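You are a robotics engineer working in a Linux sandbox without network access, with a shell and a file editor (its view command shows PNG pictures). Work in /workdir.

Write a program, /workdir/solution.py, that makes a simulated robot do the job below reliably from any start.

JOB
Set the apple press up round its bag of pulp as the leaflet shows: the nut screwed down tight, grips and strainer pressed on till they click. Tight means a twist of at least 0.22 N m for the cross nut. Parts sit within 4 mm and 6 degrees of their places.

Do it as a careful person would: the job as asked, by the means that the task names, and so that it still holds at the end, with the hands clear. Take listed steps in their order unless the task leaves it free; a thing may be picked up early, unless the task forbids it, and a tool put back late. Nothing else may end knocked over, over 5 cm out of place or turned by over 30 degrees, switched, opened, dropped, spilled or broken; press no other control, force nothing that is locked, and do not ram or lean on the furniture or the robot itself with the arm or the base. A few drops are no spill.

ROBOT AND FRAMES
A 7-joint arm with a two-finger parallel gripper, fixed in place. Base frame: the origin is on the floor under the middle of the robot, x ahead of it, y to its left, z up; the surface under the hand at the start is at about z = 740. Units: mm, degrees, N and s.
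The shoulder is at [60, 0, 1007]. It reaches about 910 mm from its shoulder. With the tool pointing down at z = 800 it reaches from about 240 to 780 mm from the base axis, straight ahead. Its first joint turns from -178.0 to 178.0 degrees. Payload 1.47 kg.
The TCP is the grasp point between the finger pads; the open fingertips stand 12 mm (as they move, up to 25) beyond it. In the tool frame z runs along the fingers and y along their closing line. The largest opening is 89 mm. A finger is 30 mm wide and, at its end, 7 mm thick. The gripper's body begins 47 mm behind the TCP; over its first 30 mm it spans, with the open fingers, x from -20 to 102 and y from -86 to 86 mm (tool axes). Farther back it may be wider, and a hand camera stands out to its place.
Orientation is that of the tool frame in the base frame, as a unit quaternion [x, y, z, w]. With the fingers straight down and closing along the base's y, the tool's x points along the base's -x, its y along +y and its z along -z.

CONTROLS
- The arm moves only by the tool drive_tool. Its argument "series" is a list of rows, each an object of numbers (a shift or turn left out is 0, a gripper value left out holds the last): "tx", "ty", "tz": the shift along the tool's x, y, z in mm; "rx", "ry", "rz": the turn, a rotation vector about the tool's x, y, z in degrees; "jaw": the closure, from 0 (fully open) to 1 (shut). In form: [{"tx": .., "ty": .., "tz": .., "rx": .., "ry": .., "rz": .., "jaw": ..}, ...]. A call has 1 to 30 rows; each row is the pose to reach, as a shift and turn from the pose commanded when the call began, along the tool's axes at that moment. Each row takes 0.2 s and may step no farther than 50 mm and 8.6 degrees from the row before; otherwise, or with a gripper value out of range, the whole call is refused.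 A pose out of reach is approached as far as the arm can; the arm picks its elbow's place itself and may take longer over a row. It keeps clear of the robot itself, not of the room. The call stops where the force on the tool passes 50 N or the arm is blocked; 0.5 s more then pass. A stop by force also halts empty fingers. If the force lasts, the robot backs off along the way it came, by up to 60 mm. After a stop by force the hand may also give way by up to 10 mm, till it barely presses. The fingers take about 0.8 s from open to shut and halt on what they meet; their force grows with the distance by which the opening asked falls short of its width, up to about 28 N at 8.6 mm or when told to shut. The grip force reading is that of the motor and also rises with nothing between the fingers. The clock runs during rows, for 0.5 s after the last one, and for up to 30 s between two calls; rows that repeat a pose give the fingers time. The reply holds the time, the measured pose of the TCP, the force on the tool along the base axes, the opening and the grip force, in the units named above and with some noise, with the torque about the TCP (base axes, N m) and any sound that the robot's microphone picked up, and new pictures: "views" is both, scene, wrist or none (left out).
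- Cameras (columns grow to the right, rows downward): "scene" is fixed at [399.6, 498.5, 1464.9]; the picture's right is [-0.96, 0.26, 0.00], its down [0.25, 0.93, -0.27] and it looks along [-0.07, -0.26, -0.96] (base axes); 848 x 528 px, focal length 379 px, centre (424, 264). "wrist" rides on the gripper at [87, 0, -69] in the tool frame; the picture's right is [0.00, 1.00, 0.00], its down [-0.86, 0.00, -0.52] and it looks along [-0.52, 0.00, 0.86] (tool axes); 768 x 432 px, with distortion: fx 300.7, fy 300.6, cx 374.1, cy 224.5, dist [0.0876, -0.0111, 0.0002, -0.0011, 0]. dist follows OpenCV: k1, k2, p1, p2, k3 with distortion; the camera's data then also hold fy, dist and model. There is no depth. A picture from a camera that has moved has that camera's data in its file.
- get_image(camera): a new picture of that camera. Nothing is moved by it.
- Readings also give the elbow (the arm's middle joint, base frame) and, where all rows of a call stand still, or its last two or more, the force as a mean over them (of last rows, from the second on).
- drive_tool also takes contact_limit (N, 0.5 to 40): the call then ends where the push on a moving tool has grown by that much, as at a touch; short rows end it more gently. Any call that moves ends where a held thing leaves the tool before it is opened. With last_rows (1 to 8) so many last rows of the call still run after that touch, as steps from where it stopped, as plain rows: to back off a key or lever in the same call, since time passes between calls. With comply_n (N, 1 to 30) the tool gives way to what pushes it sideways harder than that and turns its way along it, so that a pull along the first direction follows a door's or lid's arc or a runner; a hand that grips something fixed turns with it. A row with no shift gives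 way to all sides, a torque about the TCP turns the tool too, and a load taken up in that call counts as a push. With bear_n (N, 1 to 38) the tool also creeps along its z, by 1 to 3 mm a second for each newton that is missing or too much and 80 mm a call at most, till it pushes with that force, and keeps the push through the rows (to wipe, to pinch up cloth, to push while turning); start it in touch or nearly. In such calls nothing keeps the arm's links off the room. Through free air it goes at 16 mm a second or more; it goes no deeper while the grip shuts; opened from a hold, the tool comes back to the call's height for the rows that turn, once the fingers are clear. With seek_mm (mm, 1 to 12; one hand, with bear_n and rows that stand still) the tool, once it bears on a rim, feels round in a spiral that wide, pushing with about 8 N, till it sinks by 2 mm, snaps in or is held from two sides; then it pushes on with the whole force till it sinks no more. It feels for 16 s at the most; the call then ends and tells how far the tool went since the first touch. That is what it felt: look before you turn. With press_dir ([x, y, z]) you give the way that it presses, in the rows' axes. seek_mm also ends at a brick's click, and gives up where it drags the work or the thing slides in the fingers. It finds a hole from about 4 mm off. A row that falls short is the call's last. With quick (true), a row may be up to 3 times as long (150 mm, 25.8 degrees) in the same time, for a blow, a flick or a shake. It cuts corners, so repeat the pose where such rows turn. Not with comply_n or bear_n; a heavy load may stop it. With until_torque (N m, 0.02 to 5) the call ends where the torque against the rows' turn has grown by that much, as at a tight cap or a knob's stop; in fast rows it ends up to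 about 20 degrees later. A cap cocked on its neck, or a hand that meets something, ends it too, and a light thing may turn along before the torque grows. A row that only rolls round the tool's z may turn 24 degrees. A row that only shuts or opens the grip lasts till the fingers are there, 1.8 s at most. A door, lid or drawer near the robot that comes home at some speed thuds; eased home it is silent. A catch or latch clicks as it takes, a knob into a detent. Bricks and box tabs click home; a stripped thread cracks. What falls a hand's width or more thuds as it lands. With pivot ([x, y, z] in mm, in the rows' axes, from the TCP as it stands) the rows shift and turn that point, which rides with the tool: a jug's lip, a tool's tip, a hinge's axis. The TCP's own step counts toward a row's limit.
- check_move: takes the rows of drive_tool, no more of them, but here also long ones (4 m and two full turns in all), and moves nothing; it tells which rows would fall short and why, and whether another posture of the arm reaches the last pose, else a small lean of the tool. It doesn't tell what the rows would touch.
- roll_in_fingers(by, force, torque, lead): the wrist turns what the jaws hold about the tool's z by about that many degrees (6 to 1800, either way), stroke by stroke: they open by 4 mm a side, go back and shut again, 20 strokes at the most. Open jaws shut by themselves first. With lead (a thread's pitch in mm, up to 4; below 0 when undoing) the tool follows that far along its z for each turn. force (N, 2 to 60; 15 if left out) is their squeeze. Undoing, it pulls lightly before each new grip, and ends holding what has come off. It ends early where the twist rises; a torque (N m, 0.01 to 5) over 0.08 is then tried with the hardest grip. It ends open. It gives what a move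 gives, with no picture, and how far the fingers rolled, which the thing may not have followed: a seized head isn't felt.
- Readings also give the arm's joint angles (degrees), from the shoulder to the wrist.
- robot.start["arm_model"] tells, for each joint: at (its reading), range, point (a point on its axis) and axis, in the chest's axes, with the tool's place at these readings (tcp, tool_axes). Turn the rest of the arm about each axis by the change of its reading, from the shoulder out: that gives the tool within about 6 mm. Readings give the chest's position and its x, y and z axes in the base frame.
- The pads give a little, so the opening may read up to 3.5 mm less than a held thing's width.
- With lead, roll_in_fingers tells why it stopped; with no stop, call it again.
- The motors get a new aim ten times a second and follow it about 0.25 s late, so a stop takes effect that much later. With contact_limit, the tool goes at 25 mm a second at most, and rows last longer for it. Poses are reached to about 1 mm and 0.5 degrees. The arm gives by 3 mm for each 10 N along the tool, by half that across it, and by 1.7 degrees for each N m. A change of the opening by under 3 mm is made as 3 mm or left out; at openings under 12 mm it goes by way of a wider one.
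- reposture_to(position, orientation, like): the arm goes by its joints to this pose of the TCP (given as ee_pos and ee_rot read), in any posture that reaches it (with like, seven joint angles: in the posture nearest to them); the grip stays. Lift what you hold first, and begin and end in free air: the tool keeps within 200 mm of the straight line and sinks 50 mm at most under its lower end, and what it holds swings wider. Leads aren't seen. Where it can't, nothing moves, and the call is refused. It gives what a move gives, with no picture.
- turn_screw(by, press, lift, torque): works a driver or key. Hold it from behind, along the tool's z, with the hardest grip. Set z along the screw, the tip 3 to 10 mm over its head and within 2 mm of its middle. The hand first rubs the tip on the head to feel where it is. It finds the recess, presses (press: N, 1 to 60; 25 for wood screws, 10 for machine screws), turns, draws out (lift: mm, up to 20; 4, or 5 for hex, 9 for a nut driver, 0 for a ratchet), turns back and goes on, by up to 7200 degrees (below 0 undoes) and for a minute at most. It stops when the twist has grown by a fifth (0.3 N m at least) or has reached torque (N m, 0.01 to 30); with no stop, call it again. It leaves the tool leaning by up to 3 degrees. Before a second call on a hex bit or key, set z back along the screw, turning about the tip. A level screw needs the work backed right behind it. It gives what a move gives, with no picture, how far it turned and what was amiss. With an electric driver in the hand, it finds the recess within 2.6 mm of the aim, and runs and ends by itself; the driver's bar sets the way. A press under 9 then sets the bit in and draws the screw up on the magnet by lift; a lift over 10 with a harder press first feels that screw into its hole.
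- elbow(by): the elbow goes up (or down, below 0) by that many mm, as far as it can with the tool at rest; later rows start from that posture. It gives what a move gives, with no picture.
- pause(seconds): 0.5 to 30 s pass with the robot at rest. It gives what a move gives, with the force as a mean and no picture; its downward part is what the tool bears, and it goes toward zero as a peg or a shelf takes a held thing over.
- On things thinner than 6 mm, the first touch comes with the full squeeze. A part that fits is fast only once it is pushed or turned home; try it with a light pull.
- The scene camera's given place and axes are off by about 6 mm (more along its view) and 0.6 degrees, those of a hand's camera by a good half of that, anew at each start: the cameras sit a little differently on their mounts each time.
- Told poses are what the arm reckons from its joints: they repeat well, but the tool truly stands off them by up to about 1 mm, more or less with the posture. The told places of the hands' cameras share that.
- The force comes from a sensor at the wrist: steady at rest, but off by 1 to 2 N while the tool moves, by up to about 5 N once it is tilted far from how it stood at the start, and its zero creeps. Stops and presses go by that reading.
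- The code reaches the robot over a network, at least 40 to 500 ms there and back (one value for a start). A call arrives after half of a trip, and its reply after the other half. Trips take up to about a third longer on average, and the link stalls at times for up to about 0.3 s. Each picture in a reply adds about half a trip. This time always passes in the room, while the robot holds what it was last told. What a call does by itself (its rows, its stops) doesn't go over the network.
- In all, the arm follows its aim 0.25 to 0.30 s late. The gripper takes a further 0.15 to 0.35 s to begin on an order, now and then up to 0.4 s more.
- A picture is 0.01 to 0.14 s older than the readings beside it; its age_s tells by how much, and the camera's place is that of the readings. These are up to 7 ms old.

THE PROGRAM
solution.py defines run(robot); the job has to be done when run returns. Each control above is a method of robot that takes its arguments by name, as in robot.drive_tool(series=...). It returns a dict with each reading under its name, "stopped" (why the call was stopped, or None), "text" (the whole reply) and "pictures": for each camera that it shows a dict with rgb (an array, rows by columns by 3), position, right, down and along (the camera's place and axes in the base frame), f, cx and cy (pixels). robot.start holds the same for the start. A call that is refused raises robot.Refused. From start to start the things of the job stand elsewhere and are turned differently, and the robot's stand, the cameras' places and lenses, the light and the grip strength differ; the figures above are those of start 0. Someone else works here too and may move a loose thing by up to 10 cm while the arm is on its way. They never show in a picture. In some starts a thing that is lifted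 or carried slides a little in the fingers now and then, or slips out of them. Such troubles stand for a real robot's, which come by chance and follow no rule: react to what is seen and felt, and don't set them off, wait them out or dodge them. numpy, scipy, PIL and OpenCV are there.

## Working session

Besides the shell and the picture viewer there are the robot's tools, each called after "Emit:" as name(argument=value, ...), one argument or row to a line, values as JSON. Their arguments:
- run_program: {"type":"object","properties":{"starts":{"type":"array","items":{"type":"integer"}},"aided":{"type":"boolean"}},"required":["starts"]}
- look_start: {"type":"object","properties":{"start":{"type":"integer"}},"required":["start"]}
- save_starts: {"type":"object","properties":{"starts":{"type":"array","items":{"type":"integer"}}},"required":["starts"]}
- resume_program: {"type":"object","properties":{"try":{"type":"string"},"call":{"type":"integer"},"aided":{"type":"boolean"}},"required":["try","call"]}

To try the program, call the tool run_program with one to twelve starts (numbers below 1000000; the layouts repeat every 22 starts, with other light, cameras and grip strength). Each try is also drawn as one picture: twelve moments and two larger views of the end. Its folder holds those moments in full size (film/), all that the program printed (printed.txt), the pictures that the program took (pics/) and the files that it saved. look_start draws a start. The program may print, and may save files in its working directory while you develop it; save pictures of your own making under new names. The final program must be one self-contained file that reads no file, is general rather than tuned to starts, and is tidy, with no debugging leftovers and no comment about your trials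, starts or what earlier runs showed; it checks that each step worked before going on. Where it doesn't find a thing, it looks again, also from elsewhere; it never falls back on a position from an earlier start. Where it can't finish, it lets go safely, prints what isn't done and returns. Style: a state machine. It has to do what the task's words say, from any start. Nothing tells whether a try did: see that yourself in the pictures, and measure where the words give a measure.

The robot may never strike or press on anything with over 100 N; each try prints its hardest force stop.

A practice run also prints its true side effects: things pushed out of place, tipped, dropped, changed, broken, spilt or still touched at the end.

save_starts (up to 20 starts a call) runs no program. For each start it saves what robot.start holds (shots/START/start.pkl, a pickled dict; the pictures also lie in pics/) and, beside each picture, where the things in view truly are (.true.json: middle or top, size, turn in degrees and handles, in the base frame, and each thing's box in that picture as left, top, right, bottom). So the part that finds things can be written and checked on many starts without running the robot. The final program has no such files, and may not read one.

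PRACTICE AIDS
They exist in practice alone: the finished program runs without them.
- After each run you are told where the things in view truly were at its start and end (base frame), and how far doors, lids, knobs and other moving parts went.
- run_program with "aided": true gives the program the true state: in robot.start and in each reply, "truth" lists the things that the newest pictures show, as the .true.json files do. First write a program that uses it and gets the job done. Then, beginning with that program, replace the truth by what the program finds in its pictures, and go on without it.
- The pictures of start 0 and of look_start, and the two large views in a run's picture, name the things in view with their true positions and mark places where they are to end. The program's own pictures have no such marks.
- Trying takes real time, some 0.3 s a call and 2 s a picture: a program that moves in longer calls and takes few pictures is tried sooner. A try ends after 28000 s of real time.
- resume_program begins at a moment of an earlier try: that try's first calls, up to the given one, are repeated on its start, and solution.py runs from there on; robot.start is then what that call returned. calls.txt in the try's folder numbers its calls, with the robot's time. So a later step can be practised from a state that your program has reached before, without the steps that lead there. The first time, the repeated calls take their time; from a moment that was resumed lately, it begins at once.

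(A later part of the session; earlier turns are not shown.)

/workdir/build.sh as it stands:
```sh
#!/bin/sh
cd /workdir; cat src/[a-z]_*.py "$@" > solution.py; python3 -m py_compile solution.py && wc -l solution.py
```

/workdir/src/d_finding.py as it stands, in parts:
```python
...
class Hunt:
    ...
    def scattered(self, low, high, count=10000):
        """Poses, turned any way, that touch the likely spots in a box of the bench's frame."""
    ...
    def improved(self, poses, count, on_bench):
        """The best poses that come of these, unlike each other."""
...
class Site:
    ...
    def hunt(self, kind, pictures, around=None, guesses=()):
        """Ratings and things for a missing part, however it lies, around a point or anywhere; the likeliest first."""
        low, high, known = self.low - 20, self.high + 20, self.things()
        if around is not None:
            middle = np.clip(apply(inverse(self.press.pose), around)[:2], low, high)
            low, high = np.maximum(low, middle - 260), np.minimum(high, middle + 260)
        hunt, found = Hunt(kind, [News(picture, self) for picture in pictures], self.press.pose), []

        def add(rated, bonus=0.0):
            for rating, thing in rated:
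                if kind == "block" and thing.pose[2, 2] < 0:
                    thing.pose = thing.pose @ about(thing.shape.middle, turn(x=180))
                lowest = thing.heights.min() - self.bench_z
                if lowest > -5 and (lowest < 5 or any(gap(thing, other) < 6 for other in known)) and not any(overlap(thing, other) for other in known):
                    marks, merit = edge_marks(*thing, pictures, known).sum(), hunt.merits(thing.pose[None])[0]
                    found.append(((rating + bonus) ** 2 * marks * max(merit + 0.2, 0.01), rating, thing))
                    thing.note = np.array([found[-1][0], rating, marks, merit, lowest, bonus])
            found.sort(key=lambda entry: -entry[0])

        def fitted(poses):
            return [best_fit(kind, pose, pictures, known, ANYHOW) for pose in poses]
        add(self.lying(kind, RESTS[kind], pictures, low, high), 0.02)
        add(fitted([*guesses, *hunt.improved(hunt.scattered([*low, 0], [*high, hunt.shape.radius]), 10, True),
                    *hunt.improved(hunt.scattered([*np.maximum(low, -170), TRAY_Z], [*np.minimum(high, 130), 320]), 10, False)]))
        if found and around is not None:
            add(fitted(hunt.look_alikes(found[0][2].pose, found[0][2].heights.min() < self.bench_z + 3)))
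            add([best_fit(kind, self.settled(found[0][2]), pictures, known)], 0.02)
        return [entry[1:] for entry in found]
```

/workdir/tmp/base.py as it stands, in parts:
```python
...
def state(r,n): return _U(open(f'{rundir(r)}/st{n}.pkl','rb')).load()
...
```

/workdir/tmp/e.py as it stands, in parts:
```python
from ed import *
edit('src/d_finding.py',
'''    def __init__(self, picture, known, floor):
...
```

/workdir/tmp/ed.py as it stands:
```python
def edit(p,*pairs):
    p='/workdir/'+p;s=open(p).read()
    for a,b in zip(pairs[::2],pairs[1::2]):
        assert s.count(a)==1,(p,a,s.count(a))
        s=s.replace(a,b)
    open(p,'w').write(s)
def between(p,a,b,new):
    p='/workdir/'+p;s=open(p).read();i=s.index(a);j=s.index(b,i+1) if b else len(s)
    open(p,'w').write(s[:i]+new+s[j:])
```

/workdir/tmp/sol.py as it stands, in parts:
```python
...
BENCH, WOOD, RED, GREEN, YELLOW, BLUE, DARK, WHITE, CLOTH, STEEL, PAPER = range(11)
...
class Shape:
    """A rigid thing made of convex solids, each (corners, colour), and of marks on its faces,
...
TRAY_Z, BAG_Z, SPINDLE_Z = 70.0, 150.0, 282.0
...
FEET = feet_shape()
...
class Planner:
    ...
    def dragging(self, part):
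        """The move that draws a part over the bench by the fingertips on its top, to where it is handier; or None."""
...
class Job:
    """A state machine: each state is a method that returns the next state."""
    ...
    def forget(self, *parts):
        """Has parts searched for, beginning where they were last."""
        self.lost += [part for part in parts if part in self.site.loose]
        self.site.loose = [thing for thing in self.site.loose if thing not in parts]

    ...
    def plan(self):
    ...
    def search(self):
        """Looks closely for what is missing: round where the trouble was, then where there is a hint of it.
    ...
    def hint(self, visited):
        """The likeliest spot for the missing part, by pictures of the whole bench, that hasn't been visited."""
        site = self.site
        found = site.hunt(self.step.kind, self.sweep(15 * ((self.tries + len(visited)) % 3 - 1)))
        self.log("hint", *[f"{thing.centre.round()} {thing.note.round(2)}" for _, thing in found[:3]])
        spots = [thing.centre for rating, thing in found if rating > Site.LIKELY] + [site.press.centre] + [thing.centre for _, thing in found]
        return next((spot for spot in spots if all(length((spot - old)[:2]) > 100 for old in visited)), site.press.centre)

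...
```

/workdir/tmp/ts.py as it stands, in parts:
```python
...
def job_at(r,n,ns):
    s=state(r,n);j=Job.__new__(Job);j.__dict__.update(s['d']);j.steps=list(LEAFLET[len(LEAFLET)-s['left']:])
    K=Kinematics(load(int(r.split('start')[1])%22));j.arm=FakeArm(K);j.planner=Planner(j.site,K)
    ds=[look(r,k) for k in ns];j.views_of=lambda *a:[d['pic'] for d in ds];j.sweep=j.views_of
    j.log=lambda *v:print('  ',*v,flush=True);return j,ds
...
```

```bash
cd /workdir/tmp; python3 - <<'EOF'
from ed import *
edit('src/d_finding.py','''        add(fitted([*guesses, *hunt.improved(hunt.scattered([*low, 0], [*high, hunt.shape.radius]), 10, True),
                    *hunt.improved(hunt.scattered([*np.maximum(low, -170), TRAY_Z], [*np.minimum(high, 130), 320]), 10, False)]))
''','''        add(fitted([*guesses, *hunt.improved(hunt.scattered([*low, 0], [*high, hunt.shape.radius]), 10, True)]))
        if (low < 60).all() and (high > -60).all():
            add(fitted(hunt.improved(hunt.scattered([-170, -130, TRAY_Z], [130, 130, 320]), 10, False)))
''')
EOF
export OMP_NUM_THREADS=1; cat o1.txt | tail -n +10; nohup python3 ts.py 033_start1{08,09,10,11,12,13} > o2.txt 2>&1 &
python3 v.py 033_start107 55 59 2>&1 | tail -1; cat v.py; sleep 500; tail -n +10 o1.txt; cat o2.txt
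```

```text
033_start105 [54, 58, 62, 66] drop at [ 543.43   13.66 1131.93] true ([733.0, -17.0, 787.0], 90, [740.0, 834.0], 'in', 4)
   hunt green half [543.43  13.66 858.93] [734. -17. 786.] [-1. -0. -0.] [2804.64    0.77 2523.02    1.68    0.25    0.  ] [734. -17. 786.] [-1. -0. -0.] [2803.21    0.77 2522.19    1.68    0.25    0.  ]
from base import *
# v.py RUN n[:x0,y0,x1,y1[,scale]] ...
r=sys.argv[1];ims=[]
for a in sys.argv[2:]:
    n,*c=a.split(':')
    d=look(r,int(n));site=d['site'];pic=d['pic']
    things=[(sh,d['drift']@T) for sh,T in site.things(d['held'])]
    if d['held']: things.append((d['held'].shape,d['tool']@d['hold']))
    c=[int(v) for v in c[0].split(',')] if c else [0,0,768,432,1]
    s=c[4] if len(c)>4 else max(1,768//(c[2]-c[0]))
    im=draw(pic,things,s);raw=draw(pic,[],s)
    cut=lambda im:im[c[1]*s:c[3]*s,c[0]*s:c[2]*s]
    ims.append(np.hstack([cut(raw),cut(im)]))
w=max(i.shape[1] for i in ims)
save(np.vstack([np.pad(i,((0,0),(0,w-i.shape[1]),(0,0))) for i in ims]))
033_start105 [54, 58, 62, 66] drop at [ 543.43   13.66 1131.93] true ([733.0, -17.0, 787.0], 90, [740.0, 834.0], 'in', 4)
   hunt green half [543.43  13.66 858.93] [734. -17. 786.] [-1. -0. -0.] [2804.64    0.77 2523.02    1.68    0.25    0.  ] [734. -17. 786.] [-1. -0. -0.] [2803.21    0.77 2522.19    1.68    0.25    0.  ]
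   hunt green half [733.6  -17.03 758.93] [734. -17. 786.] [-1. -0. -0.] [2801.81    0.77 2522.24    1.68    0.25    0.  ] [734. -17. 786.] [-1. -0. -0.] [2801.65    0.77 2522.12    1.68    0.31    0.  ]
   R 674 [248.23 -14.8   47.26]  shi2(t62)>1 tip4>0 fit1
033_start106 [55, 59, 63, 67] drop at [ 559.54  105.07 1135.34] true ([798.0, 109.0, 787.0], 90, [740.0, 834.0], 'in', 4)
   hunt green half [559.54 105.07 758.62] [799. 109. 785.] [-1.   -0.01 -0.  ] [1155.39    0.75 1816.95    0.88   -0.59    0.02] [799. 109. 785.] [-1.   -0.01 -0.  ] [1131.65    0.75 1842.34    0.89   -0.8     0.  ]
   hunt green half [798.59 109.22 758.62] [799. 109. 785.] [-1.   -0.01 -0.  ] [1154.93    0.75 1816.59    0.88   -0.59    0.02] [799. 109. 785.] [-1.   -0.01 -0.  ] [1129.97    0.75 1840.9     0.89   -0.8     0.  ]
   R 747 [313.18 161.3   46.42]  shi2(t34)>1 shi9>0 fit6
033_start107 [55, 59, 63, 67] drop at [ 525.58 -315.5  1133.6 ] true ([843.0, -50.0, 796.0], 81, [717.0, 875.0], 'in', 4)
   hunt green half [ 525.58 -315.5   758.56] [796. -96. 834.] [-0.04 -0.66  0.75] [ 2.79  0.56 39.33  0.02  1.85  0.  ] [797. -97. 827.] [-0.09  0.58 -0.81] [ 2.74  0.44 60.4   0.03 -0.06  0.  ]
Traceback (most recent call last):
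  File "/workdir/tmp/ts.py", line 21, in <module>
    if further: j.look_round(further[0])
                ~~~~~~~~~~~~^^^^^^^^^^^^
  File "/workdir/tmp/sol.py", line 2355, in look_round
    guesses = [part.pose for part in self.lost if part.kind == kind] + self.step.seats(self.frame) * (over_press and kind == self.step.kind)
            ^^^^^^^^^^^^^^^^^^^^^^^^^^^^^^^^^^^^^^^^
  File "/workdir/tmp/sol.py", line 1068, in hunt
    if (low < 60).all() and (high > -60).all():
                               ^^^^^^^^^^^^^^^^
  File "/workdir/tmp/sol.py", line 834, in scattered
    spots = apply(self.bench, random.uniform(low, high, (800, 500, 3)))
                              ~~~~~~~~~~~~~~^^^^^^^^^^^^^^^^^^^^^^^^^^
  File "numpy/random/_generator.pyx", line 1112, in numpy.random._generator.Generator.uniform
  File "numpy/random/_common.pyx", line 619, in numpy.random._common.cont
  File "numpy/random/_common.pyx", line 524, in numpy.random._common.cont_broadcast_2
  File "numpy/random/_common.pyx", line 387, in numpy.random._common.check_array_constraint
ValueError: high - low < 0
033_start108 [54, 58, 62, 66] drop at [ 619.86  225.87 1137.14] true ([780.0, 509.0, 787.0], 90, [740.0, 834.0], 'in', 4)
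   hunt green half [619.86 225.87 759.67] [799. 500. 792.] [-0.85 -0.53 -0.01] [ 489.05    0.6  1235.89    0.91   -0.71    0.  ] [799. 500. 792.] [-0.85 -0.53 -0.01] [ 488.79    0.6  1235.31    0.91   -0.72    0.  ]
   hunt green half [798.57 499.55 759.67] [779. 509. 786.] [-1. -0.  0.] [ 751.5     0.73 1348.49    0.83   -0.55    0.  ] [779. 509. 786.] [-1.    0.03  0.  ] [ 569.46    0.67 1192.88    0.8    -0.28    0.02]
   R 881 [244.67 410.45  46.57]  shi7(t20)>1 shi8>0 fit3
033_start109 [54, 58, 62, 66] drop at [ 563.1    47.99 1133.93] true ([761.0, 120.0, 787.0], 90, [740.0, 834.0], 'in', 4)
   hunt green half [563.1   47.99 859.21] [761. 120. 786.] [-1.   -0.02  0.  ] [1918.95    0.74 2062.87    1.43   -0.22    0.02] [761. 120. 786.] [-1.   -0.01  0.  ] [1879.12    0.74 2087.21    1.43   -0.4     0.  ]
   hunt green half [761.06 119.86 759.21] [761. 120. 786.] [-1.   -0.02  0.  ] [1916.6     0.74 2061.63    1.43   -0.21    0.02] [761. 120. 786.] [-1.   -0.01  0.  ] [1877.68    0.74 2085.91    1.43   -0.34    0.  ]
   R 711 [226.17  71.56  46.78]  tip3>0 fit1
033_start110 [54, 58, 62, 66] drop at [ 501.03  488.97 1131.77] true ([147.0, 806.0, 792.0], 180, [740.0, 845.0], 'in', 4)
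   hunt green half [501.03 488.97 759.35] [215. 516. 792.] [-0.  0.  1.] [ 18.38   0.41 393.13   0.05   0.15   0.02] [217. 520. 796.] [-0.01  0.05  1.  ] [  8.92   0.36 268.05   0.06   0.5    0.  ]
033_start111 [55, 59, 63, 67] drop at [ 273.75  481.95 1135.17] true ([254.0, 582.0, 787.0], 90, [736.0, 838.0], 'in', 4)
   hunt green half [273.75 481.95 759.24] [254. 582. 786.] [-1.    0.04 -0.  ] [1359.63    0.62 2111.14    1.38   -0.09    0.02] [254. 582. 786.] [-1.    0.04 -0.  ] [1359.27    0.62 2110.88    1.38   -0.09    0.02]
```

```bash
cd /workdir/tmp; pkill -f ts.py; tail -n 8 o2.txt; cat > t.py <<'EOF'
from ts import *
j,ds=job_at('032_start79','108r',(114,118,122));part=j.held;part.pose=state('032_start79','108r')['aim']@j.hold;j.lost=[];j.shaken=True;j.forget(part);j.held=None
j.site.fixtures=[(Shape([(c,PAPER) for c,_ in sh.solids],step=12) if sh is not FEET else sh,T) for sh,T in j.site.fixtures]
print(j.search().__name__,j.steps[0].kind,[t.kind for t in j.site.fitted]);j.travel=lambda *a:None
print(j.plan().__name__)
j.step=None if 0 else 0
EOF
sed -i '$d' t.py; cat >> t.py <<'EOF'
print(j.hint([np.zeros(3)]))
print(j.planner.dragging([t for t in j.site.loose if t.kind=='block'][0]).route[-1])
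EOF
OMP_NUM_THREADS=1 timeout 500 python3 t.py
```

```text
033_start109 [54, 58, 62, 66] drop at [ 563.1    47.99 1133.93] true ([761.0, 120.0, 787.0], 90, [740.0, 834.0], 'in', 4)
   hunt green half [563.1   47.99 859.21] [761. 120. 786.] [-1.   -0.02  0.  ] [1918.95    0.74 2062.87    1.43   -0.22    0.02] [761. 120. 786.] [-1.   -0.01  0.  ] [1879.12    0.74 2087.21    1.43   -0.4     0.  ]
   hunt green half [761.06 119.86 759.21] [761. 120. 786.] [-1.   -0.02  0.  ] [1916.6     0.74 2061.63    1.43   -0.21    0.02] [761. 120. 786.] [-1.   -0.01  0.  ] [1877.68    0.74 2085.91    1.43   -0.34    0.  ]
   R 711 [226.17  71.56  46.78]  tip3>0 fit1
033_start110 [54, 58, 62, 66] drop at [ 501.03  488.97 1131.77] true ([147.0, 806.0, 792.0], 180, [740.0, 845.0], 'in', 4)
   hunt green half [501.03 488.97 759.35] [215. 516. 792.] [-0.  0.  1.] [ 18.38   0.41 393.13   0.05   0.15   0.02] [217. 520. 796.] [-0.01  0.05  1.  ] [  8.92   0.36 268.05   0.06   0.5    0.  ]
033_start111 [55, 59, 63, 67] drop at [ 273.75  481.95 1135.17] true ([254.0, 582.0, 787.0], 90, [736.0, 838.0], 'in', 4)
   hunt green half [273.75 481.95 759.24] [254. 582. 786.] [-1.    0.04 -0.  ] [1359.63    0.62 2111.14    1.38   -0.09    0.02] [254. 582. 786.] [-1.    0.04 -0.  ] [1359.27    0.62 2110.88    1.38   -0.09    0.02]
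   hunt pin [289.38 495.87 759.42] [178. 348. 747.] [-0.45 -0.89  0.08] [102.63   0.74 151.52   1.05   0.77   0.  ] [178. 348. 747.] [-0.36 -0.93  0.07] [ 97.52   0.74 151.79   0.96   0.62   0.  ]
   hunt pin [178.   348.   759.42] [178. 348. 747.] [-0.43 -0.9   0.07] [101.84   0.74 151.9    1.04   0.94   0.  ] [178. 348. 747.] [-0.2  -0.98  0.07] [ 93.61   0.74 152.1    0.93   0.92   0.  ]
   searched []
plan green half []
inspect
   hint [425. 241. 858.] [  4.86   0.45 110.54   0.02  41.05   0.  ] [429. 324. 841.] [ 1.89  0.36 67.37  0.02  0.84  0.  ] [579. 198. 853.] [ 1.15  0.46 24.88  0.02  5.15  0.  ]
[425.13 240.76 858.2 ]
[[  0.8    0.6   -0.   841.02]
 [ -0.6    0.8   -0.   110.39]
 [  0.     0.     1.   739.72]
 [  0.     0.     0.     1.  ]]
```

```bash
cd /workdir; cat > dev/x.py <<'EOF'
Job.TRIES=9
DROPS={1:1,2:1,3:1,4:1,5:2};DRAGS=(5,);LAST=6
EOF
./build.sh dev/dbg.py dev/gym.py dev/x.py; python3 -c "import solution"
```

```text
2524 solution.py
```

Emit:
run_program(
  starts=[102,103,104,105,106,107,108,109,110,111,112,113],
  aided=true,
)

```text
start 102: the program ran to its end; ended at 2141 s after 610 calls; force stops 0; side effects: press basket red on the floor; picture: runs/034_start102/film.png
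truly, at the start (base frame, mm): half plate middle [470.0, -210.0, 758.0], turned -82.0 degrees; half plate middle [590.0, -229.0, 758.0], turned -96.0 degrees; press block middle [353.0, -107.0, 752.0], turned 43.0 degrees; press block middle [317.0, -190.0, 752.0], turned -3.0 degrees; press block middle [323.0, -254.0, 752.0], turned -8.0 degrees; press block middle [328.0, -314.0, 752.0], turned 0.0 degrees; press block middle [405.0, -363.0, 752.0], turned 3.0 degrees; press block middle [308.0, -468.0, 752.0], turned 47.0 degrees; thrust plate middle [553.0, -459.0, 753.0], turned 92.0 degrees; blue juice dish middle [320.0, 226.0, 762.0], turned -101.0 degrees; green basket half middle [626.0, 263.0, 792.0], turned -59.0 degrees; red basket half middle [452.0, 241.0, 792.0], turned 85.0 degrees; basket pin middle [499.0, 433.0, 795.0], turned -90.0 degrees; basket pin middle [554.0, 433.0, 795.0], turned -90.0 degrees; cross nut middle [321.0, 451.0, 755.0], turned 117.0 degrees; outlet strainer middle [445.0, 433.0, 791.0], turned -90.0 degrees
truly, at the end (base frame, mm): half plate middle [471.0, -225.0, 758.0], turned -79.0 degrees; half plate middle [590.0, -229.0, 758.0], turned -96.0 degrees; press block middle [322.0, -49.0, 752.0], turned -10.0 degrees; press block middle [317.0, -198.0, 752.0], turned -1.0 degrees; press block middle [311.0, -307.0, 752.0], turned -2.0 degrees; press block middle [325.0, -341.0, 752.0], turned 3.0 degrees; press block middle [405.0, -363.0, 752.0], turned 3.0 degrees; press block middle [308.0, -468.0, 752.0], turned 47.0 degrees; thrust plate middle [553.0, -459.0, 753.0], turned 92.0 degrees; blue juice dish middle [320.0, 226.0, 762.0], turned -101.0 degrees; green basket half middle [574.0, -3.0, 862.0],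 turned -90.0 degrees; basket pin middle [499.0, 433.0, 795.0], turned -90.0 degrees; basket pin middle [554.0, 433.0, 795.0], turned -90.0 degrees; cross nut middle [321.0, 451.0, 755.0], turned 117.0 degrees; outlet strainer middle [445.0, 433.0, 791.0], turned -90.0 degrees; yellow grip middle [413.0, -504.0, 752.0], turned -37.0 degrees
red half: it left the fingers
red half: it isn't in view
red half: it isn't in view
red half: it isn't in view
red half: it isn't in view
red half: it isn't in view
Not done: red half, pin, pin, half plate, half plate, block, block, block, block, block, block, thrust plate, nut, grip, grip, dish, strainer

start 103: the simulator could not run this start; take another

start 104: the program did not end by itself; ended at 226 s after 90 calls; force stops 0; side effects: press basket red on the floor; picture: runs/034_start104/film.png
truly, at the start (base frame, mm): half plate middle [405.0, -168.0, 758.0], turned -98.0 degrees; half plate middle [534.0, -195.0, 758.0], turned -96.0 degrees; press block middle [267.0, 74.0, 752.0], turned -37.0 degrees; press block middle [270.0, -126.0, 752.0], turned -4.0 degrees; press block middle [337.0, -457.0, 752.0], turned 170.0 degrees; press block middle [272.0, -42.0, 752.0], turned -164.0 degrees; press block middle [290.0, -264.0, 752.0], turned -136.0 degrees; press block middle [251.0, -368.0, 752.0], turned -151.0 degrees; thrust plate middle [492.0, -350.0, 753.0], turned -83.0 degrees; blue juice dish middle [272.0, 258.0, 762.0], turned -18.0 degrees; green basket half middle [626.0, 292.0, 792.0], turned 101.0 degrees; red basket half middle [394.0, 259.0, 792.0], turned 83.0 degrees; basket pin middle [449.0, 483.0, 795.0], turned -90.0 degrees; basket pin middle [504.0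, 483.0, 795.0], turned -90.0 degrees; cross nut middle [307.0, 465.0, 755.0], turned 60.0 degrees; outlet strainer middle [395.0, 483.0, 791.0], turned -90.0 degrees
truly, at the end (base frame, mm): half plate middle [405.0, -168.0, 758.0], turned -98.0 degrees; half plate middle [534.0, -195.0, 758.0], turned -96.0 degrees; press block middle [267.0, 74.0, 752.0], turned -37.0 degrees; press block middle [270.0, -126.0, 752.0], turned -4.0 degrees; press block middle [337.0, -457.0, 752.0], turned 170.0 degrees; press block middle [272.0, -42.0, 752.0], turned -164.0 degrees; press block middle [290.0, -264.0, 752.0], turned -136.0 degrees; press block middle [251.0, -368.0, 752.0], turned -151.0 degrees; thrust plate middle [492.0, -350.0, 753.0], turned -83.0 degrees; blue juice dish middle [272.0, 256.0, 762.0], turned -18.0 degrees; green basket half middle [524.0, 46.0, 862.0], turned -90.0 degrees; basket pin middle [449.0, 483.0, 795.0], turned -90.0 degrees; basket pin middle [504.0, 483.0, 795.0], turned -90.0 degrees; cross nut middle [307.0, 465.0, 755.0], turned 60.0 degrees; outlet strainer middle [395.0, 483.0, 791.0], turned -90.0 degrees
red half: it left the fingers

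start 105: the program ran to its end; ended at 2695 s after 918 calls; force stops 0; side effects: press plate was dropped, not set down; press plate was dropped, not set down; press pin was dropped, not set down; press basket red was dropped, not set down; picture: runs/034_start105/film.png
truly, at the start (base frame, mm): half plate middle [420.0, -220.0, 758.0], turned -88.0 degrees; half plate middle [549.0, -230.0, 758.0], turned -83.0 degrees; press block middle [259.0, 92.0, 752.0], turned 56.0 degrees; press block middle [304.0, -155.0, 752.0], turned -1.0 degrees; press block middle [299.0, -215.0, 752.0], turned 7.0 degrees; press block middle [352.0, -411.0, 752.0], turned 102.0 degrees; press block middle [247.0, -350.0, 752.0], turned -52.0 degrees; press block middle [245.0, -497.0, 752.0], turned -94.0 degrees; thrust plate middle [513.0, -400.0, 753.0], turned -85.0 degrees; blue juice dish middle [309.0, 227.0, 762.0], turned 9.0 degrees; green basket half middle [689.0, 379.0, 792.0], turned 59.0 degrees; red basket half middle [471.0, 272.0, 792.0], turned 89.0 degrees; basket pin middle [449.0, 433.0, 795.0], turned -90.0 degrees; basket pin middle [504.0, 433.0, 795.0], turned -90.0 degrees; cross nut middle [403.0, 504.0, 755.0], turned 170.0 degrees; outlet strainer middle [395.0, 433.0, 791.0], turned -90.0 degrees
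truly, at the end (base frame, mm): half plate middle [524.0, -2.0, 908.0], turned -90.0 degrees; half plate middle [671.0, 257.0, 761.0], turned -180.0 degrees; press block middle [259.0, 92.0, 752.0], turned 56.0 degrees; press block middle [304.0, -155.0, 752.0], turned -1.0 degrees; press block middle [296.0, -217.0, 752.0], turned 7.0 degrees; press block middle [352.0, -411.0, 752.0], turned 102.0 degrees; press block middle [247.0, -350.0, 752.0], turned -52.0 degrees; press block middle [245.0, -497.0, 752.0], turned -94.0 degrees; thrust plate middle [513.0, -400.0, 753.0], turned -85.0 degrees; blue juice dish middle [308.0, 235.0, 762.0], turned 10.0 degrees; green basket half middle [523.0, -1.0, 862.0], turned -89.0 degrees; red basket half middle [448.0, -2.0, 862.0], turned 90.0 degrees; basket pin middle [485.0, 97.0, 868.0], turned -77.0 degrees; basket pin middle [486.0, -101.0, 868.0], turned -93.0 degrees; cross nut middle [403.0, 504.0, 755.0], turned 170.0 degrees; outlet strainer middle [395.0, 433.0, 791.0], turned -90.0 degrees
red half: it left the fingers
red half: it met something on the way in
pin: it left the fingers
pin: it left the fingers
half plate: it left the fingers
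half plate: it left the fingers
half plate: it doesn't go into its place
half plate: it doesn't go into its place
half plate: it doesn't go into its place
half plate: the fingers met something on the way down
Not done: half plate, block, block, block, block, block, block, thrust plate, nut, grip, grip, dish, strainer

start 106: the simulator could not run this start; take another

start 107: the simulator could not run this start; take another

start 108: the simulator could not run this start; take another

start 109: the program did not end by itself; ended at 144 s after 60 calls; force stops 0; side effects: none; picture: runs/034_start109/film.png
truly, at the start (base frame, mm): half plate middle [485.0, -194.0, 758.0], turned -96.0 degrees; half plate middle [597.0, -163.0, 758.0], turned -83.0 degrees; press block middle [344.0, -80.0, 752.0], turned -1.0 degrees; press block middle [312.0, -174.0, 752.0], turned -132.0 degrees; press block middle [295.0, 25.0, 752.0], turned -81.0 degrees; press block middle [361.0, -275.0, 752.0], turned 2.0 degrees; press block middle [386.0, -339.0, 752.0], turned 180.0 degrees; press block middle [469.0, -437.0, 752.0], turned 98.0 degrees; thrust plate middle [584.0, -424.0, 753.0], turned -177.0 degrees; blue juice dish middle [324.0, 217.0, 762.0], turned 21.0 degrees; green basket half middle [587.0, 295.0, 792.0], turned -77.0 degrees; red basket half middle [443.0, 339.0, 792.0], turned 85.0 degrees; basket pin middle [499.0, 483.0, 795.0], turned -90.0 degrees; basket pin middle [554.0, 483.0, 795.0], turned -90.0 degrees; cross nut middle [297.0, 464.0, 755.0], turned -103.0 degrees; outlet strainer middle [445.0, 483.0, 791.0], turned -90.0 degrees
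truly, at the end (base frame, mm): press block middle [344.0, -80.0, 752.0], turned -1.0 degrees; press block middle [295.0, 25.0, 752.0], turned -81.0 degrees; blue juice dish middle [324.0, 217.0, 762.0], turned 21.0 degrees; green basket half middle [695.0, 322.0, 787.0], turned -84.0 degrees; red basket half middle [443.0, 339.0, 792.0], turned 85.0 degrees; basket pin middle [499.0, 483.0, 795.0], turned -90.0 degrees; basket pin middle [554.0, 483.0, 795.0], turned -90.0 degrees; cross nut middle [297.0, 464.0, 755.0], turned -103.0 degrees; outlet strainer middle [445.0, 483.0, 791.0], turned -90.0 degrees; yellow grip middle [337.0, -422.0, 752.0], turned 175.0 degrees
green half: it left the fingers

start 110: the simulator could not run this start; take another

start 111: the simulator could not run this start; take another

start 112: the simulator could not run this start; take another

start 113: the simulator could not run this start; take another
```

```bash
cd /workdir; free -m; cat /sys/fs/cgroup/memory.max /sys/fs/cgroup/memory.peak /sys/fs/cgroup/memory.events 2>/dev/null; df -h /workdir /tmp | cat; du -sh runs; ls runs | grep 034; for s in 104 109; do tail -n 8 runs/034_start$s/log.txt; tail -n 3 runs/034_start$s/printed.txt; tail -n 2 runs/034_start$s/calls.txt; done; for s in 103 106 110; do ls runs/034_start$s 2>/dev/null | head; tail -n 4 runs/034_start$s/log.txt; done
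```

```text
               total        used        free      shared  buff/cache   available
Mem:            3984         376        3066          13         778        3608
Swap:              0           0           0
Filesystem      Size  Used Avail Use% Mounted on
/dev/vda        252G  9.9G   72G  13% /
/dev/vda        252G  9.9G   72G  13% /
8.2G	runs
034_start102
034_start103
034_start104
034_start105
034_start106
034_start107
034_start108
034_start109
034_start110
034_start111
034_start112
034_start113
   INJECT red half f=0.71 at [463.0 103.2 1072.5]
   TROUBLE it left the fingers
recover #74 t195 w541
search #77 t201 w545
      look 80
      look 83
      look 86
      look 90
red half: it left the fingers
89 225.1 s drive_tool
90 226.1 s drive_tool
      STOP drive_tool: stopped in row 8: the held thing left the tool; the commanded pose is now the measured one
   TROUBLE it left the fingers
recover #41 t111 w456
search #44 t116 w460
      look 48
      look 52
      look 56
      look 60
green half: it left the fingers
59 142.6 s drive_tool
60 143.5 s drive_tool
log.txt
look10.pkl
look103.pkl
look112.pkl
look116.pkl
look120.pkl
look128.pkl
look13.pkl
look132.pkl
look140.pkl
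      look 168
      look 172
      look 176
      look 180
log.txt
look10.pkl
look101.pkl
look105.pkl
look109.pkl
look113.pkl
look13.pkl
look16.pkl
look19.pkl
look23.pkl
      look 113
   press [0.11 -0.14 0.11 -0.05 -0.02 -0.05]
   placed 0.85 [1.2 1.8 0.4 0.3 0.2 -0.2]
plan #113 t296 w1458
log.txt
look10.pkl
look101.pkl
look105.pkl
look109.pkl
look13.pkl
look16.pkl
look19.pkl
look23.pkl
look27.pkl
   searched []
   ADOPT red half [230.9 395.7 803.4] up [0.81 -0.02 -0.59] tilt 126 TRUE [231.0, 396.0, 802.0] tilt 126 z [731.0, 874.0]
   ADOPT dish [209.2 327.6 764.0] up [-0.01 0.00 1.00] tilt 0 TRUE [209.0, 328.0, 762.0] tilt 0 z [740.0, 784.0]
plan #109 t285 w1560
```

```bash
cd /workdir; dmesg 2>/dev/null | grep -i -E "oom|killed" | tail -5; ps aux --sort=-rss | head -5; for s in 102 103 105 106 107 108 110 111 112 113; do echo "=== $s"; grep -E "INJECT|ADOPT|UNKNOWN|TROUBLE|^   plan|dragged|tipped|searched" runs/034_start$s/log.txt | cut -c1-150 | sed 's/^ *//' | head -70; done
```

```text
USER       PID %CPU %MEM    VSZ   RSS TTY      STAT START   TIME COMMAND
root         1  0.7  0.3  66708 14064 ?        S<Ll 02:04   2:47 /process_api --firecracker-init --addr 0.0.0.0:2024 --max-ws-buffer-size 32768 --block-local-connections --log-vsock-port 5002 --control-vsock-port 5001 --listen-vsock-port 2024 --tcp-readiness-only --auth-required
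agent    10422  0.0  0.1   7112  4232 ?        R    08:24   0:00 ps aux --sort=-rss
agent     1442  0.0  0.0   5932  3416 ?        Ss   02:06   0:00 bash /dev/fd/3
=== 102
plan green half fit it 1.00 [626.8 264.4 791.6] [77.5 0.0 89.0] [-0.00 -1.00]
plan red half fit it 0.92 [450.2 241.3 791.8] [77.5 0.0 89.0] [-0.00 -1.00]
INJECT red half f=1.00 at [508.8 14.1 1071.8]
TROUBLE it left the fingers
searched [('red half', 1)]
ADOPT block [322.7 -48.8 752.0] up [-0.00 0.01 1.00] tilt 1 TRUE [322.0, -49.0, 752.0] tilt 0 z [740.0, 764.0]
ADOPT block [325.2 -340.7 751.8] up [-0.00 -0.00 1.00] tilt 0 TRUE [325.0, -341.0, 752.0] tilt 0 z [740.0, 764.0]
ADOPT green half [574.9 -1.2 861.2] up [0.00 -0.00 1.00] tilt 0 TRUE [574.0, -3.0, 862.0] tilt 0 z [810.0, 915.0]
UNKNOWN red half [734.0, -208.0, 47.0] tilt 90 z [0.0, 94.0]
TROUBLE it isn't in view
searched [('red half', 1)]
TROUBLE it isn't in view
searched [('red half', 1)]
TROUBLE it isn't in view
searched [('red half', 1)]
TROUBLE it isn't in view
searched [('red half', 1)]
TROUBLE it isn't in view
=== 103
plan green half fit it 0.90 [674.4 153.8 791.9] [77.5 0.0 89.0] [-0.00 -1.00]
TROUBLE it left the fingers
searched []
ADOPT green half [894.6 32.6 785.4] up [-1.00 0.00 -0.00] tilt 90 TRUE [894.0, 32.0, 787.0] tilt 90 z [740.0, 834.0]
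plan green half shift it on the bench 8.90 [894.6 32.6 785.4] [62.3 51.3 100.3] [0.77 -0.64]
plan green half fit it 2.01 [830.5 257.1 791.5] [77.5 -8.9 97.5] [0.50 -0.87]
plan red half fit it 0.98 [501.4 186.5 791.9] [77.5 0.0 89.0] [-0.00 -1.00]
INJECT red half f=0.42 at [560.7 54.1 1071.4]
TROUBLE it left the fingers
=== 105
plan green half fit it 1.26 [688.7 380.1 792.0] [77.5 -0.7 93.1] [0.17 -0.98]
plan red half fit it 0.92 [469.8 272.4 792.5] [77.5 0.0 89.0] [-0.00 -1.00]
INJECT red half f=0.66 at [498.5 68.3 1075.1]
TROUBLE it left the fingers
searched []
ADOPT red half [239.7 217.2 812.6] up [0.41 0.20 0.89] tilt 27 TRUE [241.0, 219.0, 811.0] tilt 152 z [722.0, 900.0]
ADOPT green half [524.8 -2.1 861.7] up [0.00 0.00 1.00] tilt 0 TRUE [520.0, -5.0, 862.0] tilt 0 z [810.0, 915.0]
plan green half fit it 1.28 [521.7 -3.7 860.2] [77.5 -0.0 89.0] [-0.00 -1.00]
searched []
ADOPT green half [521.1 -5.0 862.6] up [-0.00 0.00 1.00] tilt 0 TRUE [520.0, -5.0, 862.0] tilt 0 z [810.0, 915.0]
plan green half fit it 1.13 [521.1 -5.0 862.6] [77.5 -0.0 89.0] [-0.00 -1.00]
plan red half fit it 1.94 [239.7 217.2 812.6] [77.5 -0.0 89.0] [-0.00 -1.00]
TROUBLE it met something on the way in
searched []
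ADOPT red half [551.6 276.7 792.6] up [0.00 0.00 -1.00] tilt 180 TRUE [551.0, 278.0, 792.0] tilt 180 z [740.0, 845.0]
plan red half let it topple 5.86 [551.6 276.7 792.6] [79.6 -0.7 11.9] [-0.17 0.98]
searched []
ADOPT red half [719.0 259.7 786.5] up [-1.00 -0.00 -0.00] tilt 90 TRUE [719.0, 260.0, 787.0] tilt 90 z [740.0, 834.0]
plan red half shift it on the bench 2.06 [719.0 259.7 786.5] [22.2 -78.2 40.0] [0.98 0.17]
searched []
ADOPT red half [729.3 255.5 786.4] up [-1.00 -0.00 0.00] tilt 90 TRUE [729.0, 256.0, 787.0] tilt 90 z [740.0, 834.0]
plan red half tip it upright 3.44 [729.3 255.5 786.4] [23.1 -78.0 25.9] [0.94 -0.34]
tipped 9.50 [-2.9 3.5 1.2] [-0.23 -0.40 -0.22]
plan red half fit it 1.14 [640.2 299.6 791.7] [77.5 0.0 89.0] [-0.00 -1.00]
searched []
ADOPT red half [540.9 299.1 786.1] up [-1.00 0.00 0.00] tilt 90 TRUE [541.0, 299.0, 787.0] tilt 90 z [740.0, 834.0]
plan red half shift it on the bench 2.34 [540.9 299.1 786.1] [23.8 77.9 38.0] [-1.00 0.00]
searched []
ADOPT red half [551.7 275.5 786.2] up [-1.00 0.00 0.00] tilt 90 TRUE [551.0, 276.0, 787.0] tilt 90 z [740.0, 834.0]
plan red half shift it on the bench 7.83 [551.7 275.5 786.2] [62.3 -51.3 100.3] [-0.77 -0.64]
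plan red half fit it 1.47 [550.3 277.7 791.7] [77.5 0.0 89.0] [-0.00 -1.00]
plan pin fit it 1.09 [502.8 434.1 795.4] [5.7 5.7 87.0] [-0.00 -1.00]
INJECT pin f=0.20 at [468.6 319.6 1080.7]
TROUBLE it left the fingers
searched []
ADOPT pin [453.5 348.3 745.8] up [-1.00 0.00 0.06] tilt 86 TRUE [453.0, 347.0, 746.0] tilt 86 z [730.0, 763.0]
plan pin fit it 1.16 [447.6 433.6 795.4] [2.1 7.7 87.0] [-0.00 -1.00]
plan pin shift it on the bench 2.02 [453.5 348.3 745.8] [3.9 -0.0 99.7] [0.98 0.17]
plan pin fit it 3.72 [529.8 277.8 745.5] [-2.1 0.0 90.3] [-0.77 -0.64]
INJECT pin f=0.32 at [507.5 33.8 1129.9]
TROUBLE it left the fingers
searched []
ADOPT pin [523.4 144.0 745.4] up [-1.00 0.00 0.07] tilt 86 TRUE [523.0, 144.0, 746.0] tilt 86 z [731.0, 762.0]
ADOPT pin [485.6 98.0 867.7] up [-0.00 0.00 1.00] tilt 0 TRUE [485.0, 98.0, 868.0] tilt 0 z [817.0, 919.0]
ADOPT red half [445.9 -2.0 861.7] up [0.00 0.00 1.00] tilt 0 TRUE [447.0, -1.0, 862.0] tilt 0 z [810.0, 915.0]
plan pin fit it 5.40 [523.4 144.0 745.4] [-4.0 0.0 88.0] [-0.77 -0.64]
plan half plate fit it 2.41 [421.1 -219.8 757.7] [38.0 -22.6 19.1] [-0.17 -0.98]
INJECT half plate f=0.26 at [425.9 -182.1 1076.5]
TROUBLE it left the fingers
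searched []
ADOPT half plate [405.1 -255.9 757.9] up [0.00 -0.00 1.00] tilt 0 TRUE [405.0, -256.0, 758.0] tilt 0 z [740.0, 776.0]
ADOPT pin [487.2 -103.6 867.7] up [-0.00 0.00 1.00] tilt 0 TRUE [486.0, -101.0, 868.0] tilt 0 z [817.0, 919.0]
ADOPT pin [485.1 96.8 867.7] up [-0.00 -0.00 1.00] tilt 0 TRUE [485.0, 97.0, 868.0] tilt 0 z [817.0, 919.0]
plan half plate fit it 2.51 [405.1 -255.9 757.9] [38.0 -22.6 19.1] [-0.17 -0.98]
plan half plate fit it 2.62 [550.1 -230.1 757.8] [38.0 -14.6 23.2] [-0.34 -0.94]
INJECT half plate f=0.70 at [502.1 -74.8 1091.6]
TROUBLE it left the fingers
searched []
ADOPT half plate [490.9 -270.3 757.9] up [-0.00 0.00 -1.00] tilt 180 TRUE [491.0, -270.0, 758.0] tilt 180 z [740.0, 776.0]
ADOPT half plate [522.8 -1.2 907.2] up [0.00 0.00 1.00] tilt 0 TRUE [524.0, -2.0, 908.0] tilt 0 z [890.0, 926.0]
ADOPT pin [486.0 -103.5 867.7] up [-0.00 -0.00 1.00] tilt 0 TRUE [486.0, -101.0, 868.0] tilt 0 z [817.0, 919.0]
plan half plate let it topple 7.42 [490.9 -270.3 757.9] [37.6 -6.9 11.0] [-0.87 0.50]
searched []
ADOPT half plate [461.1 -256.1 776.7] up [-1.00 -0.00 -0.00] tilt 90 TRUE [461.0, -256.0, 777.0] tilt 90 z [740.0, 813.0]
plan half plate shift it on the bench 4.08 [461.1 -256.1 776.7] [22.0 -24.0 6.8] [0.00 0.00]
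plan half plate let it topple 7.33 [670.2 256.8 760.3] [14.0 -24.0 6.8] [0.00 0.00]
TROUBLE it doesn't go into its place
searched []
ADOPT half plate [670.4 257.8 761.3] up [-0.66 0.00 -0.75] tilt 138 TRUE [670.0, 258.0, 761.0] tilt 139 z [723.0, 799.0]
plan half plate let it topple 7.92 [670.4 257.8 761.3] [14.0 24.0 6.8] [0.00 0.00]
=== 106
plan green half fit it 1.01 [650.2 181.4 791.8] [77.5 -0.0 89.0] [-0.00 -1.00]
plan red half fit it 0.90 [459.8 174.7 792.0] [77.5 0.0 89.0] [-0.00 -1.00]
INJECT red half f=0.86 at [505.4 -40.4 1093.5]
TROUBLE it left the fingers
searched []
ADOPT red half [203.4 11.5 791.9] up [-0.00 0.00 -1.00] tilt 180 TRUE [205.0, 12.0, 792.0] tilt 180 z [740.0, 845.0]
ADOPT green half [525.7 -52.0 861.2] up [-0.00 0.00 1.00] tilt 0 TRUE [525.0, -51.0, 862.0] tilt 0 z [810.0, 915.0]
=== 107
plan green half fit it 1.00 [731.4 -225.6 791.7] [77.5 0.0 89.0] [-0.00 -1.00]
plan green half fit it 1.04 [727.2 -278.0 791.4] [77.5 -0.0 89.0] [-0.00 -1.00]
plan red half fit it 5.59 [729.0 84.3 791.4] [71.7 35.6 99.1] [0.64 -0.77]
INJECT red half f=0.20 at [629.7 -175.5 1122.5]
TROUBLE it left the fingers
searched []
ADOPT red half [630.7 -89.5 786.8] up [-0.97 -0.24 -0.00] tilt 90 TRUE [630.0, -90.0, 788.0] tilt 90 z [717.0, 860.0]
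plan red half shift it on the bench 2.58 [630.7 -89.5 786.8] [22.1 -78.2 34.8] [-0.94 -0.34]
=== 108
plan green half fit it 1.19 [740.6 289.1 792.4] [77.5 0.7 93.1] [0.17 -0.98]
plan red half fit it 0.83 [465.4 352.4 792.4] [77.5 0.0 89.0] [-0.00 -1.00]
INJECT red half f=0.64 at [519.1 205.9 1071.6]
TROUBLE it left the fingers
searched []
ADOPT red half [563.5 74.6 823.7] up [-0.65 -0.72 -0.22] tilt 103 TRUE [-511.0, 145.0, 47.0] tilt 90 z [0.0, 94.0]
ADOPT green half [575.4 99.1 861.8] up [-0.00 -0.00 1.00] tilt 0 TRUE [575.0, 99.0, 862.0] tilt 0 z [810.0, 915.0]
UNKNOWN red half [-511.0, 145.0, 47.0] tilt 90 z [0.0, 94.0]
=== 110
plan green half fit it 1.49 [582.7 579.7 792.1] [77.5 -1.4 93.2] [0.34 -0.94]
plan red half fit it 0.90 [231.3 511.1 792.0] [77.5 0.0 89.0] [-0.00 -1.00]
INJECT red half f=0.10 at [304.3 522.2 1094.4]
TROUBLE it left the fingers
searched []
ADOPT red half [230.9 395.7 803.4] up [0.81 -0.02 -0.59] tilt 126 TRUE [231.0, 396.0, 802.0] tilt 126 z [731.0, 874.0]
ADOPT dish [209.2 327.6 764.0] up [-0.01 0.00 1.00] tilt 0 TRUE [209.0, 328.0, 762.0] tilt 0 z [740.0, 784.0]
=== 111
plan green half fit it 3.56 [323.8 617.5 792.1] [67.4 42.3 93.1] [0.17 -0.98]
TROUBLE the fingers met something on the way down
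searched []
ADOPT green half [382.5 682.6 792.0] up [0.00 0.00 1.00] tilt 0 TRUE [383.0, 682.0, 792.0] tilt 0 z [740.0, 845.0]
plan green half fit it 4.49 [382.5 682.6 792.0] [74.2 31.8 100.3] [0.77 -0.64]
plan red half fit it 0.94 [198.0 532.7 792.1] [77.5 0.0 89.0] [-0.00 -1.00]
INJECT red half f=0.86 at [439.0 415.0 1095.5]
TROUBLE it left the fingers
=== 112
plan green half fit it 0.82 [690.6 107.1 792.6] [77.5 -0.0 89.0] [-0.00 -1.00]
plan red half fit it 0.95 [392.8 181.4 792.7] [77.5 -0.0 89.0] [-0.00 -1.00]
INJECT red half f=0.39 at [474.6 111.7 1075.2]
TROUBLE it left the fingers
searched []
ADOPT red half [332.2 270.6 786.4] up [-1.00 -0.00 0.00] tilt 90 TRUE [332.0, 270.0, 787.0] tilt 90 z [740.0, 834.0]
ADOPT green half [575.5 -50.4 862.4] up [-0.00 -0.00 1.00] tilt 0 TRUE [575.0, -50.0, 862.0] tilt 0 z [810.0, 915.0]
plan red half tip it upright 3.72 [332.2 270.6 786.4] [18.0 -78.8 24.9] [0.77 -0.64]
tipped 9.60 [-0.40 0.20 0.30] [-0.03 0.11 -0.06]
plan red half fit it 1.07 [297.5 179.1 792.4] [77.5 0.0 89.0] [-0.00 -1.00]
plan red half fit it 0.99 [313.6 183.0 792.0] [77.5 0.0 89.0] [-0.00 -1.00]
plan pin fit it 1.13 [553.4 384.3 796.0] [5.7 5.7 87.0] [-0.00 -1.00]
INJECT pin f=0.00 at [509.3 325.0 1083.9]
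TROUBLE it left the fingers
=== 113
plan green half fit it 4.17 [258.3 739.2 791.8] [71.7 -35.6 99.1] [0.64 -0.77]
plan red half fit it 0.87 [134.6 572.0 791.9] [77.5 0.0 89.0] [-0.00 -1.00]
TROUBLE the fingers didn't close on it
searched []
ADOPT red half [68.8 552.2 792.0] up [-0.00 -0.00 1.00] tilt 0 TRUE [69.0, 552.0, 792.0] tilt 0 z [740.0, 845.0]
plan red half fit it 1.18 [68.8 552.2 792.0] [77.5 -0.0 89.0] [-0.00 -1.00]
INJECT red half f=1.00 at [368.2 470.1 1094.5]
TROUBLE it left the fingers
```

```bash
cd /workdir; grep -n -A42 "plan half plate let it topple 7.33" runs/034_start105/log.txt | cut -c1-170; grep -n -A22 "plan half plate let it topple 7.42" runs/034_start105/log.txt | cut -c1-170
```

```text
583:   plan half plate let it topple 7.33 [670.2 256.8 760.3] [14.0 -24.0 6.8] [0.00 0.00]
584-approach #730 t2143 w4857
585-      look 734
586-   seen 0.81 [0.22 0.28 0.26]
587-grasp #734 t2151 w4864
588-   grasp 14.00 13.60 [0.55 -0.40 0.39 0.30 0.21 0.19] [-1.9 2.3 -1.4]
589-lift #740 t2164 w4872
590-   lifted 14.00 [-1.9 2.7 -2.5] [-0.35 -0.30 0.01]
591-      look 743
592-   hold 0.82 0 [-0.7 -0.2 -1.2 -0.9 -0.6 -0.0]
593-carry #743 t2169 w4879
594-line_up #746 t2180 w4889
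595-      look 747
596-   hold 0.82 0 [-0.7 0.1 -1.2 -0.2 -0.7 -0.1]
597-lower #750 t2186 w4897
598-   lowered 0 7.59 True [0.00 0.00]
599-      look 753
600-   hold 0.78 0 [-0.7 -0.1 -1.2 -0.2 -0.7 0.1]
601-   lowered 1 7.22 True [0.00 0.00]
602-   TROUBLE it doesn't go into its place
603-recover #757 t2205 w4918
604-set_aside #759 t2208 w4921
605-carry #759 t2208 w4921
606-line_up #762 t2219 w4932
607-      look 763
608-   hold 0.81 0 [-0.7 -0.1 -1.2 -0.5 -0.6 -0.1]
609-lower #765 t2224 w4937
610-   lowered 0 1.18 True [0.00 0.00]
611-release #766 t2230 w4943
612-search #769 t2236 w4947
613-      look 773
614-      look 777
615-      look 781
616-      look 785
617-   hunt half plate [669.7 257.4 759.2] [670. 258. 761.] [-0.66  0.   -0.75] [1.1740e+03 8.8000e-01 8.1422e+02 1.5700e+00 9.7000e-01 2.0000e-02] [670. 258. 761.] [-0.6
618-   searched []
619-   ADOPT half plate [670.4 257.8 761.3] up [-0.66 0.00 -0.75] tilt 138 TRUE [670.0, 258.0, 761.0] tilt 139 z [723.0, 799.0]
620-plan #785 t2273 w5007
621-   plan half plate let it topple 7.92 [670.4 257.8 761.3] [14.0 24.0 6.8] [0.00 0.00]
622-approach #785 t2273 w5007
623-      look 789
624-   seen 0.81 [0.12 -0.47 -0.03]
625-grasp #789 t2317 w5033
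539:   plan half plate let it topple 7.42 [490.9 -270.3 757.9] [37.6 -6.9 11.0] [-0.87 0.50]
540-approach #672 t1966 w4678
541-      look 675
542-   seen 0.90 [-0.52 -0.51 -0.10]
543-grasp #675 t1977 w4685
544-   grasp 73.10 73.50 [0.53 -0.05 -0.68 -0.02 0.03 -0.06] [-2.5 2.3 -2.3]
545-lift #679 t1986 w4691
546-   lifted 73.10 [-2.4 2.6 -3.3] [-0.24 -0.46 -0.30]
547-      look 682
548-   hold 0.89 0 [-0.65 0.16 0.78 -0.03 -0.07 0.14]
549-carry #682 t1992 w4698
550-line_up #685 t2003 w4710
551-      look 686
552-   hold 0.88 0 [-0.8 0.1 1.0 0.0 -0.1 0.1]
553-lower #688 t2008 w4716
554-   lowered 0 1.33 True [0.00 0.00]
555-release #689 t2014 w4722
556-search #692 t2021 w4729
557-      look 696
558-      look 700
559-      look 704
560-      look 708
561-   hunt half plate [530.7 -243.0 759.2] [ 461. -256.  777.] [-1. -0. -0.] [1.09863e+03 8.70000e-01 1.00230e+03 1.25000e+00 9.60000e-01 0.00000e+00] [ 461. -256.  777.
```

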